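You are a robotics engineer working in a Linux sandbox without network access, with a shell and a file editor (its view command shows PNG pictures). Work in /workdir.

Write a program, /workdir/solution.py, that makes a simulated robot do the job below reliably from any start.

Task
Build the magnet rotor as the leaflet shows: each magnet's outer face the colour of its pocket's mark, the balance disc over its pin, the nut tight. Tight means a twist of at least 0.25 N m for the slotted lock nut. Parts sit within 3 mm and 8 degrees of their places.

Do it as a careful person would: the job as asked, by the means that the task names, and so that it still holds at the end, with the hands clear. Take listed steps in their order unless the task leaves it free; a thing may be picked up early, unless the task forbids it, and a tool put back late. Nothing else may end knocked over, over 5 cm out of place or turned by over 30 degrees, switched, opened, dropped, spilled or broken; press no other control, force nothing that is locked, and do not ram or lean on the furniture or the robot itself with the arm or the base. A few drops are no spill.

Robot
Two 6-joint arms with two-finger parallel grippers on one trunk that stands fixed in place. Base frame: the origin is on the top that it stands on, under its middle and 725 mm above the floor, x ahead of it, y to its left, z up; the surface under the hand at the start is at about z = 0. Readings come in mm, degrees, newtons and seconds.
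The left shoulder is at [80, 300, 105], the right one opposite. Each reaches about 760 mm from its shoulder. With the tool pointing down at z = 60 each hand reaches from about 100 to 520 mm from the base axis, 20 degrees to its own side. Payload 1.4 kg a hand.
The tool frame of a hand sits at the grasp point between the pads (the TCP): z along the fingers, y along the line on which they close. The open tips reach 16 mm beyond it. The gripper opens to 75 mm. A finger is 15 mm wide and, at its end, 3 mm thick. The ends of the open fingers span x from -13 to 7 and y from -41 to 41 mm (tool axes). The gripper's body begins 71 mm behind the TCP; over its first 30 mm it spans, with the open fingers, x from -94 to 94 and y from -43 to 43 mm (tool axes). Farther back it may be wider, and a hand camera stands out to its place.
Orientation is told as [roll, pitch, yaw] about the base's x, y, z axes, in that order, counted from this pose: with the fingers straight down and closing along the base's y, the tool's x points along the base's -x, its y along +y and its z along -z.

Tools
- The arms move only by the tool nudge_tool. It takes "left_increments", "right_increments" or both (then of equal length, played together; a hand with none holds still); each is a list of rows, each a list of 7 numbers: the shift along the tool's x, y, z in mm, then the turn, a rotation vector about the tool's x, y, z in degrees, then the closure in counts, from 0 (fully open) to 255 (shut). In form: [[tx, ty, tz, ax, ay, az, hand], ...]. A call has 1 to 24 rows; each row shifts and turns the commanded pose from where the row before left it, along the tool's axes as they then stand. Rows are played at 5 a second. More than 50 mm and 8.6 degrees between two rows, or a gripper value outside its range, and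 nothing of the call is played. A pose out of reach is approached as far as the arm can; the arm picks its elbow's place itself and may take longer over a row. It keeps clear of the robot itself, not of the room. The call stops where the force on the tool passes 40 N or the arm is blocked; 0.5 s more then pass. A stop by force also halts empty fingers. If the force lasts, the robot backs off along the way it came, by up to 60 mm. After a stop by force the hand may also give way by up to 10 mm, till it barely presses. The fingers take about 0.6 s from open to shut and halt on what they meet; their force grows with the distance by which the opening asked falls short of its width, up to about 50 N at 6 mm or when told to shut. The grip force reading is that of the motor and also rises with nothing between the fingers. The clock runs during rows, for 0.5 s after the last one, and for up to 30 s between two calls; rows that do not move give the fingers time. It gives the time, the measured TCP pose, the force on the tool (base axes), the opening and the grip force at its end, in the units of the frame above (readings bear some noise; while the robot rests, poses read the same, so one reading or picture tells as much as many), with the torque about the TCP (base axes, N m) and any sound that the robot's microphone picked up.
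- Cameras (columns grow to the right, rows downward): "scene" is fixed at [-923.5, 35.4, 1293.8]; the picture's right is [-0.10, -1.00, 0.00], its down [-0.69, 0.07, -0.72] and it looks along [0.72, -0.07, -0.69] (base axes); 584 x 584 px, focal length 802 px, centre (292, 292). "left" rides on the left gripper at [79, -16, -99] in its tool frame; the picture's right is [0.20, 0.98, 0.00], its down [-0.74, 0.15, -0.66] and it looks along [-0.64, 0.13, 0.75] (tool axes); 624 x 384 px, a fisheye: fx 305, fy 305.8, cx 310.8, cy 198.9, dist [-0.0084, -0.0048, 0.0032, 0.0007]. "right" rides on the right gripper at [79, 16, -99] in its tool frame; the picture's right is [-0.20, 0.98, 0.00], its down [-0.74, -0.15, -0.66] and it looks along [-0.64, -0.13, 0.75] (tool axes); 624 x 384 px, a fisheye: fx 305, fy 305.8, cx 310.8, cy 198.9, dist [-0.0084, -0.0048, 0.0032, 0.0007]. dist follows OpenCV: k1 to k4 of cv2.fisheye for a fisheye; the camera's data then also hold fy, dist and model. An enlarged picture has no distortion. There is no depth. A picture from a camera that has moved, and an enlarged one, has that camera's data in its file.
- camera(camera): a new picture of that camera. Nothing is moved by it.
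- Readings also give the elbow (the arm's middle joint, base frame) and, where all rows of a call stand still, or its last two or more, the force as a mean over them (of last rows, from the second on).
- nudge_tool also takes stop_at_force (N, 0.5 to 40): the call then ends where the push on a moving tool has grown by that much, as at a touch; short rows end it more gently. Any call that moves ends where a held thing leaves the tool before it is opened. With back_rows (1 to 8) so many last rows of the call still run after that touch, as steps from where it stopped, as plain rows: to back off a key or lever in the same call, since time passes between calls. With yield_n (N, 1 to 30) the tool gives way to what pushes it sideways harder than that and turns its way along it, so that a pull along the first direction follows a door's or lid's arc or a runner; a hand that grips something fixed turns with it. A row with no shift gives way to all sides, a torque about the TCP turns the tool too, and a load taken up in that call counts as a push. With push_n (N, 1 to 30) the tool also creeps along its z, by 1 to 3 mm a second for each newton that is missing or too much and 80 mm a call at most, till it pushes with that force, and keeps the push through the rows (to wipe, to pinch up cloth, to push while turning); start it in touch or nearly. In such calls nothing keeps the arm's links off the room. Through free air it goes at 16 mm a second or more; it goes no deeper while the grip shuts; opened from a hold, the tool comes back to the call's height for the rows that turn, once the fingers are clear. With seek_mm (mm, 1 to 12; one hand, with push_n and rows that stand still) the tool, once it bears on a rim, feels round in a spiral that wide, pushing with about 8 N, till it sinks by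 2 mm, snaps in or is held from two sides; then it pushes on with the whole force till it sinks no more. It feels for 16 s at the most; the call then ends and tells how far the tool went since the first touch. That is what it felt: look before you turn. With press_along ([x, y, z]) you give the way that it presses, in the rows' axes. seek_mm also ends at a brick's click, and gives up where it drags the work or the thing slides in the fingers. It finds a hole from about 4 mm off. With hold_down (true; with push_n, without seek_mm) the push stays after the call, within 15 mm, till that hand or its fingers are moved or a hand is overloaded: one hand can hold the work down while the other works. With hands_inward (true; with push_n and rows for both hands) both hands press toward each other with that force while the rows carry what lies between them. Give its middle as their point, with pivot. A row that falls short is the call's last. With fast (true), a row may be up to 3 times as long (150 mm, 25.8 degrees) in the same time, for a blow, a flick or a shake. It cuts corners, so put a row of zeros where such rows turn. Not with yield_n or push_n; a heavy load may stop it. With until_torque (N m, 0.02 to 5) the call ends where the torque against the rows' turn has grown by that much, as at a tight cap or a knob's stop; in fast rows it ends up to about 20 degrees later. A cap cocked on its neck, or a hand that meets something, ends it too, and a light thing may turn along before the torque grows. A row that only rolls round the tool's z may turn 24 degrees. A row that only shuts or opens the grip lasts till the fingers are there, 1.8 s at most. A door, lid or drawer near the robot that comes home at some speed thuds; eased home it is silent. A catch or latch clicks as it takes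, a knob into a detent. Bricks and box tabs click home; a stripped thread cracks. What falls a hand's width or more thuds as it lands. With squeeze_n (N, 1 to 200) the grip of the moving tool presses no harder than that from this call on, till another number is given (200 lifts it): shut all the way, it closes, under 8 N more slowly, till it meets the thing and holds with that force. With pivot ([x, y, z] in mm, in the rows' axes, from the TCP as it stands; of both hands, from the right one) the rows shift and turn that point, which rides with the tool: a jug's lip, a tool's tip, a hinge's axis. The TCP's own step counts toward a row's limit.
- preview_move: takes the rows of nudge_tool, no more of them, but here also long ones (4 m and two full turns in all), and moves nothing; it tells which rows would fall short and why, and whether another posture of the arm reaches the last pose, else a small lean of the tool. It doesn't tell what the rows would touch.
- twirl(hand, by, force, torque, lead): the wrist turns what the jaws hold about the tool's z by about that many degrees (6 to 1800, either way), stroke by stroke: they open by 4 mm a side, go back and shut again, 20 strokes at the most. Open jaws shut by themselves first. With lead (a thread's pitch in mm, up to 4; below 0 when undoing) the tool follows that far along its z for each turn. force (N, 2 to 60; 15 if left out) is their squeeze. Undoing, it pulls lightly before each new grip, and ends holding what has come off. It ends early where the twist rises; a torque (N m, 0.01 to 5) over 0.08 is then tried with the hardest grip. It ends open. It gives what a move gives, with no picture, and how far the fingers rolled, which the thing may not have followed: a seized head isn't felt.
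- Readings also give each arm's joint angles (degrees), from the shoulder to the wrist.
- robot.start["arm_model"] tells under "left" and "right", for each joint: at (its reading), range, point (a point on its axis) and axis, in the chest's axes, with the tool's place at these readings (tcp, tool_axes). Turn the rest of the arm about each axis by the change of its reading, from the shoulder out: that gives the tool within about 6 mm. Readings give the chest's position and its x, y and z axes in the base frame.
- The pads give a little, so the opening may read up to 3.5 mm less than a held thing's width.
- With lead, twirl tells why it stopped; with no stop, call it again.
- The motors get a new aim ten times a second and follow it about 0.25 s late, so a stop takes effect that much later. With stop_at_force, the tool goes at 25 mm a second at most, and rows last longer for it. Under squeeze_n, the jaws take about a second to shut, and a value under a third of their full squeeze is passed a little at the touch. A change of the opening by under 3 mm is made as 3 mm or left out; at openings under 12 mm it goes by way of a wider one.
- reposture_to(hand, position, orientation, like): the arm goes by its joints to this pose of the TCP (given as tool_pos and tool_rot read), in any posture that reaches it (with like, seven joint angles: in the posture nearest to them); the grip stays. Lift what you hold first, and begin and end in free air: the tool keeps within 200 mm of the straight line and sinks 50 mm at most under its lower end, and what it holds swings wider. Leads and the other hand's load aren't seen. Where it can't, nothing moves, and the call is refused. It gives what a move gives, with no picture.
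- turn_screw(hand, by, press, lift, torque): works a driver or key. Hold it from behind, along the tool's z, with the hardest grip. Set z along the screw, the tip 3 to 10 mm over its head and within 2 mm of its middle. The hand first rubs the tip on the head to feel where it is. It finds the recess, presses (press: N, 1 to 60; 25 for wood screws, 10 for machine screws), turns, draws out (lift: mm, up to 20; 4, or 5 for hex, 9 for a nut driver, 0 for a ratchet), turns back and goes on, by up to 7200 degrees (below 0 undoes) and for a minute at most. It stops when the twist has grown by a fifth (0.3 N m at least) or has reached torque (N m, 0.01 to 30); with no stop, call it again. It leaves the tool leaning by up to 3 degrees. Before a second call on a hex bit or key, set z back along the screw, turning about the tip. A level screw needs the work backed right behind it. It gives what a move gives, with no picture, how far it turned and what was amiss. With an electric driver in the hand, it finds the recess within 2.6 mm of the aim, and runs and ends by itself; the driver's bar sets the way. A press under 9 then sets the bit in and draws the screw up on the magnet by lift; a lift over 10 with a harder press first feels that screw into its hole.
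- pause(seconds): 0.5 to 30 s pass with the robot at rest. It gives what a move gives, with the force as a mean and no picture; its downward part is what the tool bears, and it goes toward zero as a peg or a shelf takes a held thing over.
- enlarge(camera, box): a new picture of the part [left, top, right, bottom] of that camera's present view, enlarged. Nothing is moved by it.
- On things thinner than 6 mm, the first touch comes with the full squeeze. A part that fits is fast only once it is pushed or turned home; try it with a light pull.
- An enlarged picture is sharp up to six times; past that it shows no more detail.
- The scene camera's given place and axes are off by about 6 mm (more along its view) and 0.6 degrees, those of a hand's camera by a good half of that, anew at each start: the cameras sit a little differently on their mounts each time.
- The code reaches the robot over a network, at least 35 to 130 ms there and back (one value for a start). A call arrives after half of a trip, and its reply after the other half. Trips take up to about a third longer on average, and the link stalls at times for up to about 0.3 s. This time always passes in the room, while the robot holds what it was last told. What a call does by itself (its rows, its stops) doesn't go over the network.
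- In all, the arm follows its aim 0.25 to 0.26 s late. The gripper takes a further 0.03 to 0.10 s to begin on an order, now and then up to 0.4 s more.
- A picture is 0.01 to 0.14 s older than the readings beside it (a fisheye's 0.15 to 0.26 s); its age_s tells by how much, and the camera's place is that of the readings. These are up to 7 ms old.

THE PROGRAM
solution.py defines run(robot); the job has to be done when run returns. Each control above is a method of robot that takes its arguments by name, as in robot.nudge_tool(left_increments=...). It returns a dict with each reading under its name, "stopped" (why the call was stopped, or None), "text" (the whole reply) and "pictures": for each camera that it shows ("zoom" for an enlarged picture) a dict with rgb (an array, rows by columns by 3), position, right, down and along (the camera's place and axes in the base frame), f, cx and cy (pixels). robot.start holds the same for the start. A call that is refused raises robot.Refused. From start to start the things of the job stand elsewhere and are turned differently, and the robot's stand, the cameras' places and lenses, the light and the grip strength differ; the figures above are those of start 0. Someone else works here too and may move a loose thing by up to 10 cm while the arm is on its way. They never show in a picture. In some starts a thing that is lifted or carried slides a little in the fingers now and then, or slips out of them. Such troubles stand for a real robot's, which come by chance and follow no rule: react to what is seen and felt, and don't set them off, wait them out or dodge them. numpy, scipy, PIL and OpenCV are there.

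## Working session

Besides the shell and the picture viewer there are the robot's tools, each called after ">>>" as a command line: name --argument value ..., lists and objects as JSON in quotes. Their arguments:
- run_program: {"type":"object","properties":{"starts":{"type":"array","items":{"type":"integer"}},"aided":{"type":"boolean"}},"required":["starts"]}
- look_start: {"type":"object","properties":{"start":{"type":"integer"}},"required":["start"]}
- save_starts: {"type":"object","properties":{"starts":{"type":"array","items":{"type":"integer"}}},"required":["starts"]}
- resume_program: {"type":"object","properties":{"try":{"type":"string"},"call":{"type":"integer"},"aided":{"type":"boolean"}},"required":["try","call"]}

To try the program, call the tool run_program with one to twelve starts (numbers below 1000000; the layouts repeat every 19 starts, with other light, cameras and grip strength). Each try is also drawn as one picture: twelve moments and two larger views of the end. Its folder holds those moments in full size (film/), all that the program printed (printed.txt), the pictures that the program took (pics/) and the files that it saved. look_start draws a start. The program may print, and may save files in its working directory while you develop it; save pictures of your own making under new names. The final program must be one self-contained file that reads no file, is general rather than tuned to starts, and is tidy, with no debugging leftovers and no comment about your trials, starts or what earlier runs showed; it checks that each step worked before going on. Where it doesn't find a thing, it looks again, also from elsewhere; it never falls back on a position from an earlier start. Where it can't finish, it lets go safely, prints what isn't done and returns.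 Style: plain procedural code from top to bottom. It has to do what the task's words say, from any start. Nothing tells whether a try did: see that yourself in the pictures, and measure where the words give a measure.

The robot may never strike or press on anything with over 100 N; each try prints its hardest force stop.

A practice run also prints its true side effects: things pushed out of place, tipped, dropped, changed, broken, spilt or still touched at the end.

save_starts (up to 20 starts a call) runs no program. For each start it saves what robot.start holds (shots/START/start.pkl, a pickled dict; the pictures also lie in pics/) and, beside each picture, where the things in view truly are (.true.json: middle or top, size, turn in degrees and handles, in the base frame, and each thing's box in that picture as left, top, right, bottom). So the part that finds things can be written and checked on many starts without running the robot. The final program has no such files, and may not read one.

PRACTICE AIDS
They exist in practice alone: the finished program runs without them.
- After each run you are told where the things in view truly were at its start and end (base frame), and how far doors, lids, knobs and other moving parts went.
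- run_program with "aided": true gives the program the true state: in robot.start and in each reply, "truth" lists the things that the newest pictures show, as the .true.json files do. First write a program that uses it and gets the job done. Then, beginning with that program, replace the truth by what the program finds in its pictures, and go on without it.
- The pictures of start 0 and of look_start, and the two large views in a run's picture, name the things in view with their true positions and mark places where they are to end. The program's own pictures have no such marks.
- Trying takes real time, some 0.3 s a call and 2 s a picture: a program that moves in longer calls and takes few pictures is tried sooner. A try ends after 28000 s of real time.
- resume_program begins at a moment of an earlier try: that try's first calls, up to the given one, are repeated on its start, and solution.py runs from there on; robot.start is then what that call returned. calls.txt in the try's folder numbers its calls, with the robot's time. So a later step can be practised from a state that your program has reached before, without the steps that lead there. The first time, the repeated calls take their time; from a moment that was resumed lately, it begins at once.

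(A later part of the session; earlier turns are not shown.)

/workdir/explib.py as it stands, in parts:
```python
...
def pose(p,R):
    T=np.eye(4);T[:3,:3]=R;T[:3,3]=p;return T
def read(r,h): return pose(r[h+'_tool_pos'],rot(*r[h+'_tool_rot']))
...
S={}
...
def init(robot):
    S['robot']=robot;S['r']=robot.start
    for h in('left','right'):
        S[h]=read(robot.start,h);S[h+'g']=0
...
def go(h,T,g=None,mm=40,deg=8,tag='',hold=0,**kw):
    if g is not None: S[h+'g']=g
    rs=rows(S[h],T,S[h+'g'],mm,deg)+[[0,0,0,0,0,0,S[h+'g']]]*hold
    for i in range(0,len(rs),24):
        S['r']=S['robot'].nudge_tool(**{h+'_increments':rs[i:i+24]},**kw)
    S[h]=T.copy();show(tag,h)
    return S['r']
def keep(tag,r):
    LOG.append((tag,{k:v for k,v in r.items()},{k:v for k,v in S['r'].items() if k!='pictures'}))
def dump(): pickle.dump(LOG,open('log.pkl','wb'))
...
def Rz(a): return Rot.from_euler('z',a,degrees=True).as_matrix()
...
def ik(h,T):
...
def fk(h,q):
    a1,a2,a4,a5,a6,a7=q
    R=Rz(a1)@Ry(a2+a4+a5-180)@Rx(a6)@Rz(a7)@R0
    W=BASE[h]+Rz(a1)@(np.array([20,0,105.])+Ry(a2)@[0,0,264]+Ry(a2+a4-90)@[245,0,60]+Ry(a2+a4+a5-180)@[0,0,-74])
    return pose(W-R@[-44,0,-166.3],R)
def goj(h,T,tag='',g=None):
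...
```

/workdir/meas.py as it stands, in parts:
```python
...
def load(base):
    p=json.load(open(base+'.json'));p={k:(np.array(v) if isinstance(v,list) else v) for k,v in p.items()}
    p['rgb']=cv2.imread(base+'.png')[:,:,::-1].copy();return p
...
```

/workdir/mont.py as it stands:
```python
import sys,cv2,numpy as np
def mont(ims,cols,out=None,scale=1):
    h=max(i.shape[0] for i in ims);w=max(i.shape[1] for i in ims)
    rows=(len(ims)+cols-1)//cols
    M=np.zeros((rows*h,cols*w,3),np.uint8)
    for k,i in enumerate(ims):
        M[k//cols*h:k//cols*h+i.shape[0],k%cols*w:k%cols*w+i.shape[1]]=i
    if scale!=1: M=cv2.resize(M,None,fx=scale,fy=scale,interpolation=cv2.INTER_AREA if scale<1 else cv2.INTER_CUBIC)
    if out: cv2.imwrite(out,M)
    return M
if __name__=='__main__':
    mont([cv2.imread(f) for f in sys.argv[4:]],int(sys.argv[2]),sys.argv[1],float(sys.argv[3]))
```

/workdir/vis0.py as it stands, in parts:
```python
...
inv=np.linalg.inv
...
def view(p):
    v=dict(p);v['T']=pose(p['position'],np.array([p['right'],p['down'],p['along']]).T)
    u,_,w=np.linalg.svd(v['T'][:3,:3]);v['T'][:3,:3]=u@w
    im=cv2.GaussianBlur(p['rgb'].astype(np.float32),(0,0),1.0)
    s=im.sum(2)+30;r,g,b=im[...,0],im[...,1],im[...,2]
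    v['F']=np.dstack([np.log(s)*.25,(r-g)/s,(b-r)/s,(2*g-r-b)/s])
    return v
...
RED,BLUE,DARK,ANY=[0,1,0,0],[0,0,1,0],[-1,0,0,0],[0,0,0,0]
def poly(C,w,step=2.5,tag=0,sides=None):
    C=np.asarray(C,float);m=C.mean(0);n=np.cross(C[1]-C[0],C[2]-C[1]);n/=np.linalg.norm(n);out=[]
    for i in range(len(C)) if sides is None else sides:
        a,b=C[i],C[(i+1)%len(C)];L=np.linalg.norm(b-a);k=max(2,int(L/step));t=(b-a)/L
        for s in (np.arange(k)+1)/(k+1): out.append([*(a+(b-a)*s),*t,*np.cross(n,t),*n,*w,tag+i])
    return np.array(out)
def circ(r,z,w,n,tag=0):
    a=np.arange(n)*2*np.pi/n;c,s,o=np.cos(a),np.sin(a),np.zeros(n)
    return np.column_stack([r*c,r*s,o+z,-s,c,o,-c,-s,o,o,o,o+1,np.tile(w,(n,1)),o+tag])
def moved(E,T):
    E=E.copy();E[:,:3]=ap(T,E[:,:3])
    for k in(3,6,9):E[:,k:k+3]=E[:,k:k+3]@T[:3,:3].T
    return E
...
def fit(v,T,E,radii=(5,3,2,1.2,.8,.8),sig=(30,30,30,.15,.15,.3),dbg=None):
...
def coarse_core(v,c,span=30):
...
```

```bash
cd /workdir; d=$(ls -d runs/* | tail -1); grep -v -E '^(left_|chest|right_[ej])' $d/printed.txt | head -62| cut -c1-200
```

```text
first [ 1.17  1.33 -1.4 ]
re 0 [-0.83  1.93  0.1 ] [0.11 0.56 0.28]
re 1 [-0.23 -1.47 -0.1 ] [-0.03 -0.22 -0.06]
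re 2 [-0.93 -0.37  2.7 ] [ 0.03 -0.09 -0.02]
re 3 [0.97 0.93 2.1 ] [-0.03 -0.22  0.14]
re 4 [ 0.37  0.03 -2.5 ] [-0.06  0.19 -0.02]
re 5 [-0.43 -1.57 -1.1 ] [-0.15  0.16 -0.06]
 down [-0.53 -1.27 -1.4 ]
 down [-0.13 -1.37 -1.1 ]
 down [-0.13 -1.27 -2.2 ]
dither 0 [-1.33  0.03 -0.2 ] [-0.18  0.26 -0.06]
dither 1 [-0.23  0.23  0.2 ] [ 0.21 -0.04  0.15]
dither 2 [-0.23 -0.27  0.2 ] [-0.21  0.04  0.01]
dither 3 [1.57 0.73 0.7 ] [ 0.06 -0.19 -0.22]
dither 4 [-0.43 -0.87  1.2 ] [-0.15  0.16  0.04]
first [-2.01 -0.42  1.1 ]
re 0 [-0.81  0.28  2.7 ] [-0.4  -0.09  0.35]
re 1 [-1.01 -1.42 -1.3 ] [ 0.01  0.29 -0.05]
re 2 [ 0.29  1.18 -1.4 ] [-0.   -0.1   0.05]
re 3 [-0.21  0.78  1.  ] [-0.    0.   -0.02]
re 4 [-0.01 -0.92 -0.5 ] [ 0.1   0.09 -0.1 ]
re 5 [ 0.19 -0.22  0.7 ] [ 0.1  -0.1   0.05]
 down [0.19 0.18 0.5 ]
 down [ 0.39 -0.12 -1.5 ]
 down [ 0.69  0.08 -1.3 ]
dither 0 [-1.41 -0.02 -0.7 ] [-0.2   0.01  0.08]
dither 1 [ 0.59 -1.32 -0.6 ] [-0.09  0.2   0.03]
dither 2 [-1.61 -0.22  0.3 ] [0.01 0.19 0.03]
dither 3 [-1.11  0.48  0.3 ] [-0.    0.    0.08]
dither 4 [ 1.19 -0.02 -0.3 ] [-0.1  -0.09  0.15]
first [-1.24  1.54  3.3 ]
re 0 [-2.14  1.34  2.3 ] [ 0.21 -0.19  0.38]
re 1 [-0.04  0.04  1.1 ] [-0.08  0.34  0.17]
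re 2 [ 0.66  0.04 -3.3 ] [-0.08  0.34 -0.03]
re 3 [-0.64 -0.66 -0.3 ] [-0.14  0.12  0.01]
re 4 [ 0.36 -0.06  1.6 ] [ 0.   -0.14  0.01]
re 5 [0.16 0.24 0.2 ] [-0.07 -0.07  0.18]
 down [ 0.56 -0.46  0.5 ]
 down [ 0.06 -1.26 -1.8 ]
 down [ 0.16 -0.36 -0.7 ]
dither 0 [-3.04 -1.56 -1.4 ] [-0.43  0.51  0.44]
dither 1 [0.36 0.94 1.3 ] [ 0.08 -0.34  0.08]
dither 2 [ 0.36  0.14 -0.1 ] [-0.14  0.26 -0.13]
dither 3 [ 1.66 -0.06  0.2 ] [ 0.07 -0.2   0.05]
dither 4 [-0.14  0.74 -0.2 ] [ 0.07 -0.06  0.01]
above t 163.3 err [ 0.2 -0.2  2.5] [-0.47 -0.1   0.23] pos [ 300.2 -400.2   62.5] F [1.4, -0.1, 1.4] M [0.02, 0.04, 0.0] w 0.0 39.5 q [-23.8, -9.3, 0.0, 127.2, 43.5, 82.4, -22.8] None
touch t 167.0 err [ 2.  -0.8 15.4] [-0.66 -0.4   0.26] pos [ 302.  -400.8   15.4] F [-1.9, 0.4, -0.3] M [-0.04, 0.06, 0.01] w 0.0 39.8 q [-23.7, -5.3, 0.0, 135.2, 31.1, 82.4, -22.9] stopped in row 15 
time: 167.0
right_tool_pos: [302.0, -400.8, 15.4]
right_tool_rot: [-0.7, -20.4, 0.5]
right_force: [-1.9, 0.4, -0.3]
right_moment: [-0.04, 0.06, 0.01]
right_width: 0.0
right_gripper_force: 39.8
right joints allow a turn about the tool's z of: [150.0, -100.0]
stopped in row 15 (right hand): the force on the tool changed by as much as was asked; the commanded pose now lies on the row's line, as far along as the tool got
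pause t 168.6 err [ 2.1 -0.8 15.5] [-0.65 -0.4   0.36] pos [ 302.1 -400.8   15.5] F [-2.1, 1.3, -0.9] M [0.0, -0.04, 0.03] w 0.0 39.3 q [-23.7, -5.3, 0.0, 135.2, 31.1, 82.4, -22.9] None
up t 169.5 err [-4.5  1.7 -4.4] [ 0.46  1.   -0.13] pos [ 297.6 -399.1   31.1] F [-0.2, 0.1, -3.0] M [-0.02, -0.03, 0.01] w 0.0 39.4 q [-23.8, -7.0, 0.0, 132.7, 36.4, 82.4, -22.9] None
up t 170.3 err [-3.3  0.6 -4.9] [ 0.46  1.   -0.23] pos [ 298.8 -400.2   50.6] F [1.3, 0.8, -3.3] M [-0.05, -0.11, -0.03] w 0.0 39.3 q [-23.9, -8.3, 0.0, 129.1, 41.3, 82.4, -22.8] None
down t 171.2 err [ 0.1 -0.8  3.8] [ 0.  -0.1 -0.2] pos [ 302.2 -401.6   39.3] F [-0.3, -0.2, 3.8] M [0.04, 0.08, 0.0] w 0.0 39.0 q [-23.9, -7.6, 0.0, 131.4, 37.1, 82.4, -22.9] None
press t 173.6 err [-0.4 -0.3 14.5] [ 0.  -0.1 -0.1] pos [ 301.7 -401.1   15. ] F [-0.6, -0.8, 13.7] M [0.02, 0.15, 0.04] w 0.0 39.6 q [-23.8, -5.4, 0.0, 135.5, 30.8, 82.4, -22.9] None
press t 174.8 err [-0.8 -0.9 24.2] [-0.18 -0.4  -0.27] pos [ 301.3 -401.7   14.7] F [-2.7, 1.8, 21.9] M [-0.04, 0.1, 0.07] w 0.0 39.9 q [-24.0, -5.7, 0.0, 135.9, 30.4, 82.4, -22.9] None
```

```bash
cd /workdir
cat >> vis0.py <<'EOF'
def core2():
    E=[circ(55,-.6,ANY,60,20),circ(8.1,52.05,ANY,20,21)]
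    for k in range(8):
        w=BLUE if k%2 else RED
        e=np.vstack([poly([[49.56,-8.18,0],[54.11,-8.18,0],[54.11,8.18,0],[49.56,8.18,0]],w,tag=0),
          poly([[55.3,-7.35,-17.1],[55.3,7.35,-17.1],[55.3,7.35,-1.3],[55.3,-7.35,-1.3]],w,tag=4)])
        E.append(moved(e,pose([0,0,0],Rz(45*k))))
    return np.vstack(E)
EOF
cat > t5.py <<'EOF'
from vis0 import *
import pickle
np.set_printoptions(precision=2,suppress=True,linewidth=170)
E=core2()
for t,r,rd in pickle.load(open('runs/007_start4/log.pkl','rb')):
    v=view(r['pictures']['zoom'])
    T,q=fit(v,coarse_core(v,np.array([368,-198,96.])),E)
    e=Rot.from_matrix(T[:3,:3]).as_euler('zyx',degrees=True);e[0]=(e[0]+22)%45-22
    X=inv(read(rd,'right'))@v['T']
    print(t,round(q,2),T[:3,3],e[::-1],X[:3,3])
EOF
python3 t5.py
```

```text
rep 0.88 [ 369.1  -198.28   96.34] [-0.89  0.96  1.95] [ 80.02  16.17 -99.26]
rep 0.88 [ 369.28 -198.36   96.39] [-0.8   0.95  1.91] [ 80.06  16.31 -99.08]
rep 0.87 [ 369.28 -197.91   96.55] [-0.76  0.96  1.93] [ 79.57  16.52 -99.14]
dit 0.87 [ 368.69 -197.03   96.56] [-0.83  0.93  2.14] [ 80.13  16.44 -99.38]
dit 0.88 [ 368.95 -197.94   96.52] [-0.8   0.95  1.97] [ 80.02  16.14 -99.3 ]
rep 0.88 [ 365.55 -195.95   97.89] [0.22 0.96 1.91] [ 79.36  17.37 -98.91]
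rep 0.88 [ 365.89 -196.     97.84] [0.25 0.95 1.91] [ 79.4   17.06 -99.08]
rep 0.88 [ 365.54 -195.2    98.02] [0.25 0.93 2.03] [ 79.18  17.18 -98.97]
dit 0.89 [ 365.62 -195.66   97.84] [0.22 0.96 1.95] [ 79.35  17.25 -98.8 ]
dit 0.89 [ 364.95 -194.6    98.06] [0.19 0.95 2.2 ] [ 79.3   17.26 -99.05]
rep 0.84 [ 369.18 -202.11   97.97] [-1.19  1.7   1.8 ] [ 79.61  15.54 -99.37]
rep 0.85 [ 369.32 -202.44   97.68] [-1.23  1.72  1.78] [ 79.31  15.71 -99.06]
rep 0.86 [ 369.42 -202.4    97.59] [-1.22  1.72  1.74] [ 79.6   15.79 -98.98]
dit 0.86 [ 369.01 -201.39   97.49] [-1.2   1.75  1.99] [ 79.46  15.53 -98.88]
dit 0.86 [ 368.79 -201.25   97.52] [-1.19  1.74  2.02] [ 79.73  15.44 -99.12]
```

```bash
cd /workdir; cat > t6.py <<'EOF'
from vis0 import *
import pickle
np.set_printoptions(precision=2,suppress=True,linewidth=170)
for st in (0,14,4):
  A=[];b=[];W=[];Q=[]
  for t,r,rd in pickle.load(open(f'runs/005_start{st}/log.pkl','rb')):
    if not t.startswith('core'):continue
    h=t[4:];p=r['pictures']['zoom'];T=pose(p['position'],np.array([p['right'],p['down'],p['along']]).T);R=read(rd,h)
    X=inv(R)@T;A.append(np.hstack([np.eye(3),R[:3,:3].T]));b.append(X[:3,3]);W.append(X[:3,:3]);Q.append(rd[h+'_joint angles'])
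  x=np.linalg.lstsq(np.vstack(A),np.concatenate(b),rcond=None)[0]
  w=np.degrees([Rot.from_matrix(k@W[0].T).as_rotvec() for k in W])
  print(st,'mean',np.mean(b,0),'sd',np.std(b,0),'fit',x,'res',(np.vstack(A)@x-np.concatenate(b)).reshape(-1,3).std(0),'rot sd',w.std(0))
  if st==4:
    for q,bb,ww in sorted(zip(Q,b,w),key=lambda z:z[0][6])[::2]:print(q,bb,ww)
for st in range(0,19,3):
  s=pickle.load(open(f'shots/{st}/start.pkl','rb'))
  print(st,*[(inv(read(s,h))@view(s['pictures'][h])['T'])[:3,3] for h in('left','right')])
EOF
python3 t6.py
```

```text
0 mean [ 79.79  16.05 -99.12] sd [0.33 0.31 0.26] fit [ 79.11  16.49 -99.57  -0.21  -0.75  -0.62] res [0.23 0.15 0.23] rot sd [0.05 0.04 0.07]
14 mean [ 78.98 -16.36 -99.38] sd [0.16 0.26 0.22] fit [ 79.09 -16.33 -99.65   0.19  -0.11  -0.23] res [0.16 0.23 0.22] rot sd [0.06 0.05 0.05]
4 mean [ 79.85  16.41 -99.13] sd [0.31 0.39 0.27] fit [ 78.96  16.35 -99.94  -0.67  -0.2   -1.04] res [0.27 0.25 0.23] rot sd [0.05 0.04 0.1 ]
[9.2, -9.2, 0.0, 98.1, 76.2, 71.5, -50.9] [ 79.81  16.63 -99.26] [-0.12 -0.05 -0.09]
[12.8, 4.8, 0.0, 83.5, 84.4, 83.2, -46.4] [ 79.92  16.94 -98.42] [-0.16 -0.07 -0.01]
[15.1, 14.9, 0.0, 72.8, 86.3, 86.5, -32.9] [ 79.83  16.84 -99.16] [0. 0. 0.]
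[8.8, -4.9, 0.0, 95.4, 69.1, 77.7, -29.7] [ 79.69  16.9  -99.31] [-0.03 -0.01  0.02]
[18.7, -0.5, 0.0, 84.8, 81.4, 86.1, -17.7] [ 79.88  16.35 -99.02] [-0.13 -0.08 -0.21]
[15.1, 9.6, 0.0, 73.9, 85.3, 88.2, -11.5] [ 79.75  16.43 -99.16] [-0.05 -0.09  0.04]
[25.7, -11.7, 0.0, 101.5, 67.5, 91.4, 4.1] [ 80.2   16.45 -99.45] [-0.01 -0.05 -0.03]
[23.4, -3.7, 0.0, 87.0, 81.1, 95.3, 20.4] [ 80.02  16.08 -99.48] [-0.05 -0.04  0.16]
[22.0, 8.5, 0.0, 80.2, 86.0, 91.6, 24.5] [ 79.72  16.2  -98.65] [-0.03 -0.07  0.01]
[19.4, -2.6, 0.0, 88.4, 83.5, 94.4, 26.6] [ 79.8   16.56 -99.05] [-0.01 -0.04  0.32]
[20.0, -6.5, 0.0, 95.3, 71.0, 103.7, 33.0] [ 79.8   15.68 -99.42] [-0.12 -0.08 -0.03]
0 [ 79.03 -16.44 -99.29] [ 79.12  15.52 -98.86]
3 [ 79.2  -16.33 -99.17] [ 80.47  16.72 -98.25]
6 [ 78.78 -16.37 -99.97] [ 78.69  15.65 -98.66]
9 [ 79.08 -16.92 -99.34] [ 79.81  16.19 -98.72]
12 [ 79.17 -16.37 -99.42] [ 80.32  16.55 -98.63]
15 [ 79.04 -16.11 -99.28] [ 79.7   17.09 -98.78]
18 [ 80.26 -16.63 -98.03] [ 79.64  16.91 -98.89]
```

```bash
cd /workdir; mkdir -p parts
cat > parts/p1_geom.py <<'EOF'
"""Builds the magnet rotor: red-marked pockets, blue-marked pockets, balance disc, lock nut.

Lengths are in mm and angles in degrees. A pose is a 4 x 4 matrix in the base frame.
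The arms' readings are only roughly true, so every part is measured with the hand's own
camera, by fitting its edges, right before it is gripped or set down.
"""
import itertools
from types import SimpleNamespace

import cv2
import numpy as np
from numpy.linalg import inv, norm
from scipy.optimize import least_squares
from scipy.spatial.transform import Rotation

# The robot.
DOWN = np.diag([-1.0, 1.0, -1.0])            # tool axes with the fingers straight down
SHOULDER = np.array([20.0, 0.0, 105.0])      # from the foot of an arm
UPPER_ARM = np.array([0.0, 0.0, 264.0])
FOREARM = np.array([245.0, 0.0, 60.0])
WRIST_DROP = np.array([0.0, 0.0, -74.0])
WRIST = np.array([-44.0, 0.0, -166.3])       # where the last two axes meet, in the tool frame
LOW = np.array([-140.0, -86.0, 16.0, -87.0, -85.0, -116.0])
HIGH = np.array([140.0, 116.0, 172.0, 87.0, 85.0, 116.0])
TIP_CORNERS = np.array([[7.0, 0.0, 16.0], [-9.0, 0.0, 16.0]])
OPEN = 75.0

# The parts.
CORE_TOP = 99.0
SHAFT_TOP = 52.0                             # above the core's top, as are the next three
THREAD_TOP = 35.0
PIN_TOP = 10.0
HUB_TOP = 18.0
POCKET_RADIUS = 44.0
PIN_RADIUS = 29.0
MAGNET = np.array([4.0, 13.0, 22.5])         # half sizes; the red face looks along +x
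HOLDER_TOP = 19.0
SLOT_HEIGHT = 27.0                           # of the middle of a magnet in its holder
PLATE_TOP = 5.0
NUT_HEIGHT = 13.0


class Trouble(Exception):
    """A step that cannot be finished."""


# ---------------------------------------------------------------- geometry

def turn(axis, degrees):
    """Rotation matrices about x, y or z (axis 0, 1 or 2)."""
    angle = np.radians(degrees)
    i, j = (axis + 1) % 3, (axis + 2) % 3
    R = np.zeros(np.shape(angle) + (3, 3))
    R[..., axis, axis] = 1
    R[..., i, i] = R[..., j, j] = np.cos(angle)
    R[..., j, i] = np.sin(angle)
    R[..., i, j] = -np.sin(angle)
    return R


def frame(position=(0, 0, 0), R=np.eye(3)):
    T = np.zeros(np.shape(R)[:-2] + (4, 4))
    T[..., :3, :3], T[..., :3, 3], T[..., 3, 3] = R, position, 1
    return T


def flat(position, yaw=0.0):
    return frame(position, turn(2, yaw))


def carry(T, points):
    return np.asarray(points) @ T[:3, :3].T + T[:3, 3]


def shifted(T, by):
    return frame(T[:3, 3] + by, T[:3, :3])


def raised(T, height):
    return shifted(T, [0, 0, height])


def step_pose(step):
    """The pose for a shift and a rotation vector, six numbers in all."""
    return frame(step[:3], Rotation.from_rotvec(step[3:], degrees=True).as_matrix())


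def step_between(A, B):
    """The shift and the rotation vector that lead from A to B, in A's axes."""
    D = inv(A) @ B
    return np.r_[D[:3, 3], Rotation.from_matrix(D[:3, :3]).as_rotvec(degrees=True)]


def blend(A, B, share):
    return A @ step_pose(share * step_between(A, B))


def heading(vector):
    return np.degrees(np.arctan2(vector[1], vector[0]))


def wrap(degrees):
    return (degrees + 180) % 360 - 180


def angle_between(a, b):
    return np.degrees(np.arccos(np.clip(a @ b / norm(a) / norm(b), -1, 1)))


def apart(a, b):
    """Distance on the bench between two points or poses."""
    a, b = (p[:2, 3] if np.ndim(p) == 2 else np.asarray(p)[:2] for p in (a, b))
    return norm(a - b)


def ring(radius, z, count, start=0.0):
    angle = np.radians(start + np.arange(count) * 360 / count)
    return np.column_stack([radius * np.cos(angle), radius * np.sin(angle), np.full(count, float(z))])


def leaning(yaw, lean):
    """Tool axes with the fingers pointing down and, by the lean, towards the yaw."""
    return turn(2, yaw) @ turn(1, -lean) @ DOWN


# ---------------------------------------------------------------- kinematics

def links(arm, q):
    """Elbow, end of the forearm and tool pose for one set of joint angles or for many."""
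    q = np.moveaxis(np.asarray(q, float), -1, 0)
    swing = turn(2, q[0])
    pitch = swing @ turn(1, q[1] + q[2] + q[3] - 180)
    elbow = arm.foot + swing @ SHOULDER + swing @ turn(1, q[1]) @ UPPER_ARM
    forearm_end = elbow + swing @ turn(1, q[1] + q[2] - 90) @ FOREARM
    R = pitch @ turn(0, q[4]) @ turn(2, q[5]) @ DOWN
    return elbow, forearm_end, frame(forearm_end + pitch @ WRIST_DROP - R @ WRIST, R)


def joints(arm, T):
    """Joint angles for one tool pose or for many; out of reach the elbow comes out straight."""
    wrist = T[..., :3, 3] + T[..., :3, :3] @ WRIST - arm.foot
    swing = np.arctan2(wrist[..., 1], wrist[..., 0])
    M = turn(2, -np.degrees(swing)) @ T[..., :3, :3] @ DOWN
    pitch = np.arctan2(M[..., 0, 2], M[..., 2, 2])
    out = np.hypot(wrist[..., 0], wrist[..., 1]) - SHOULDER[0] - WRIST_DROP[2] * np.sin(pitch)
    up = wrist[..., 2] - SHOULDER[2] - WRIST_DROP[2] * np.cos(pitch)
    a, b, span = norm(UPPER_ARM), norm(FOREARM), np.hypot(out, up)
    shoulder = np.arctan2(out, up) - np.arccos(np.clip((span**2 + a**2 - b**2) / (2 * span * a), -1, 1))
    elbow = np.arccos(np.clip((span**2 - a**2 - b**2) / (2 * a * b), -1, 1)) + np.arctan2(FOREARM[2], FOREARM[0])
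    return np.degrees(np.stack([swing, shoulder, elbow, pitch + np.pi - shoulder - elbow,
                                -np.arcsin(np.clip(M[..., 1, 2], -1, 1)),
                                np.arctan2(M[..., 1, 0], M[..., 1, 1])], -1))


def true_pose(arm, q, errors=None):
    """Where the tool truly is at these readings of the joints."""
    errors = arm.errors if errors is None else errors
    return links(arm, q + errors[:6])[2] @ frame(errors[6:])


def joints_for(arm, T):
    """The readings of the joints at which the tool truly is at T."""
    return joints(arm, T @ frame(-arm.errors[6:])) - arm.errors[:6]


def tool(arm):
    return true_pose(arm, joints(arm, arm.reading))


def slack(arm, poses):
    """Degrees left to the nearest joint limit; below zero where a pose is out of reach."""
    T = np.asarray(poses) @ frame(-arm.errors[6:])
    q = joints(arm, T)
    read = q - arm.errors[:6]
    bend = (np.minimum(q, read)[..., 2] - 24) / 3
    return np.minimum(np.minimum(read - LOW, HIGH - read).min(-1), bend)

EOF
cat > t7.py <<'EOF'
exec(open('parts/p1_geom.py').read())
import explib
arm=SimpleNamespace(foot=np.array([60.,-300,0]),errors=np.r_[1,-1,.5,1,2,-1,1,2,3.])
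q=np.array([[20,10,90,60,20,-70.],[0,-30,120,80,-30,100]])
T=links(arm,q)[2];print(np.abs(T[0]-explib.fk('right',q[0])).max(),joints(arm,T),joints_for(arm,true_pose(arm,q)),slack(arm,T))
EOF
python3 t7.py
cat > exp.py <<'EOF'
def run(robot):
    init(robot)
    keep('scene0',{'pictures':{'scene':robot.start['pictures']['scene']}})
    for h in ('left','right'):
        q=ik(h,S[h]);q[1]-=8;goj(h,fk(h,q))
        goj(h,fk(h,[0,-35,100,82,0,0]));go(h,S[h],hold=1)
        keep('fing'+h,robot.enlarge(camera=h,box=[205,120,420,230]))
    keep('scene',robot.camera(camera='scene'))
    for h,s in (('left',-1),('right',1)):
        for a1,a7 in ((20,90),(60,90),(40,-90),(0,-90)):
            goj(h,fk(h,[s*a1,-15,75,85,0,s*a7]));go(h,S[h],hold=1)
            keep('surv'+h,robot.camera(camera=h))
        goj(h,fk(h,[0,-35,100,82,0,0]))
    dump()
def show(*a): pass
EOF
cat explib.py exp.py > solution.py
```

```text
8.526512829121202e-14 [[ 20.  10.  90.  60.  20. -70.]
 [  0. -30. 120.  80. -30. 100.]] [[ 20.  10.  90.  60.  20. -70.]
 [ -0. -30. 120.  80. -30. 100.]] [21.87  7.19]
```

>>> run_program --starts '[103,98]' --aided true

```text
start 103: the program ran to its end; ended at 70 s after 37 calls; force stops 0; side effects: none; picture: runs/008_start103/film.png
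truly, at the start (base frame, mm): rotor magnet middle [211.0, 19.0, 27.0], turned -49.0 degrees; rotor magnet middle [259.0, 60.0, 27.0], turned 131.0 degrees; rotor magnet middle [242.0, -18.0, 27.0], turned -49.0 degrees; rotor magnet middle [290.0, 24.0, 27.0], turned -49.0 degrees; rotor magnet middle [334.0, -329.0, 27.0], turned 125.0 degrees; rotor magnet middle [387.0, -292.0, 27.0], turned -55.0 degrees; rotor magnet middle [362.0, -368.0, 27.0], turned -55.0 degrees; rotor magnet middle [414.0, -332.0, 27.0], turned 125.0 degrees; balance disc middle [185.0, 200.0, 9.0], turned 144.0 degrees; slotted lock nut middle [588.0, -296.0, 7.0], turned -164.0 degrees; magnet holder middle [374.0, -330.0, 10.0], turned -55.0 degrees; rotor core middle [332.0, -163.0, 84.0], turned -45.0 degrees; leaflet middle [531.0, 121.0, 133.0], turned -41.0 degrees; magnet holder middle [250.0, 21.0, 10.0], turned -49.0 degrees
truly, at the end (base frame, mm): rotor magnet middle [211.0, 19.0, 27.0], turned -49.0 degrees; rotor magnet middle [259.0, 60.0, 27.0], turned 131.0 degrees; rotor magnet middle [242.0, -18.0, 27.0], turned -49.0 degrees; rotor magnet middle [290.0, 24.0, 27.0], turned -49.0 degrees; rotor magnet middle [334.0, -329.0, 27.0], turned 125.0 degrees; rotor magnet middle [387.0, -292.0, 27.0], turned -55.0 degrees; rotor magnet middle [362.0, -368.0, 27.0], turned -55.0 degrees; rotor magnet middle [414.0, -332.0, 27.0], turned 125.0 degrees; balance disc middle [185.0, 200.0, 9.0], turned 144.0 degrees; slotted lock nut middle [588.0, -296.0, 7.0], turned -164.0 degrees; rotor core middle [332.0, -163.0, 84.0], turned -45.0 degrees; magnet holder middle [374.0, -330.0, 10.0], turned -55.0 degrees; magnet holder middle [250.0, 21.0, 10.0], turned -49.0 degrees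; leaflet middle [531.0, 121.0, 133.0], turned -41.0 degrees

start 98: the program ran to its end; ended at 73 s after 37 calls; force stops 0; side effects: none; picture: runs/008_start98/film.png
truly, at the start (base frame, mm): rotor magnet middle [524.0, 146.0, 27.0], turned -158.0 degrees; rotor magnet middle [548.0, 87.0, 27.0], turned 22.0 degrees; rotor magnet middle [479.0, 129.0, 27.0], turned -158.0 degrees; rotor magnet middle [503.0, 69.0, 27.0], turned -158.0 degrees; rotor magnet middle [174.0, 30.0, 27.0], turned -4.0 degrees; rotor magnet middle [169.0, -34.0, 27.0], turned 176.0 degrees; rotor magnet middle [126.0, 33.0, 27.0], turned 176.0 degrees; rotor magnet middle [122.0, -31.0, 27.0], turned -4.0 degrees; balance disc middle [694.0, -142.0, 9.0], turned 165.0 degrees; slotted lock nut middle [155.0, -166.0, 7.0], turned -18.0 degrees; leaflet middle [436.0, -365.0, 133.0], turned -174.0 degrees; rotor core middle [350.0, -20.0, 84.0], turned 180.0 degrees; magnet holder middle [513.0, 108.0, 10.0], turned -158.0 degrees; magnet holder middle [148.0, -1.0, 10.0], turned 176.0 degrees
truly, at the end (base frame, mm): rotor magnet middle [524.0, 146.0, 27.0], turned -158.0 degrees; rotor magnet middle [548.0, 87.0, 27.0], turned 22.0 degrees; rotor magnet middle [479.0, 129.0, 27.0], turned -158.0 degrees; rotor magnet middle [503.0, 69.0, 27.0], turned -158.0 degrees; rotor magnet middle [174.0, 30.0, 27.0], turned -4.0 degrees; rotor magnet middle [169.0, -34.0, 27.0], turned 176.0 degrees; rotor magnet middle [126.0, 33.0, 27.0], turned 176.0 degrees; rotor magnet middle [122.0, -31.0, 27.0], turned -4.0 degrees; balance disc middle [694.0, -142.0, 9.0], turned 165.0 degrees; slotted lock nut middle [155.0, -166.0, 7.0], turned -18.0 degrees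; leaflet middle [436.0, -365.0, 133.0], turned -174.0 degrees; rotor core middle [350.0, -20.0, 84.0], turned 180.0 degrees; magnet holder middle [148.0, -1.0, 10.0], turned 176.0 degrees; oil seal middle [-104.0, -321.0, 8.0], turned -66.0 degrees; oil seal middle [-104.0, -400.0, 8.0], turned 17.0 degrees; magnet holder middle [513.0, 108.0, 10.0], turned -158.0 degrees
```

```bash
cd /workdir; python3 -c "
import pickle,cv2,glob
from mont import mont
L=pickle.load(open(glob.glob('runs/*start103/log.pkl')[0],'rb'))
ims=[list(r['pictures'].values())[0]['rgb'][:,:,::-1] for t,r,_ in L]
print([t for t,_,_ in L])
mont(ims[4:12],2,'tmp/a.png',0.9)
"
```

```text
['scene0', 'fingleft', 'fingright', 'scene', 'survleft', 'survleft', 'survleft', 'survleft', 'survright', 'survright', 'survright', 'survright']
```

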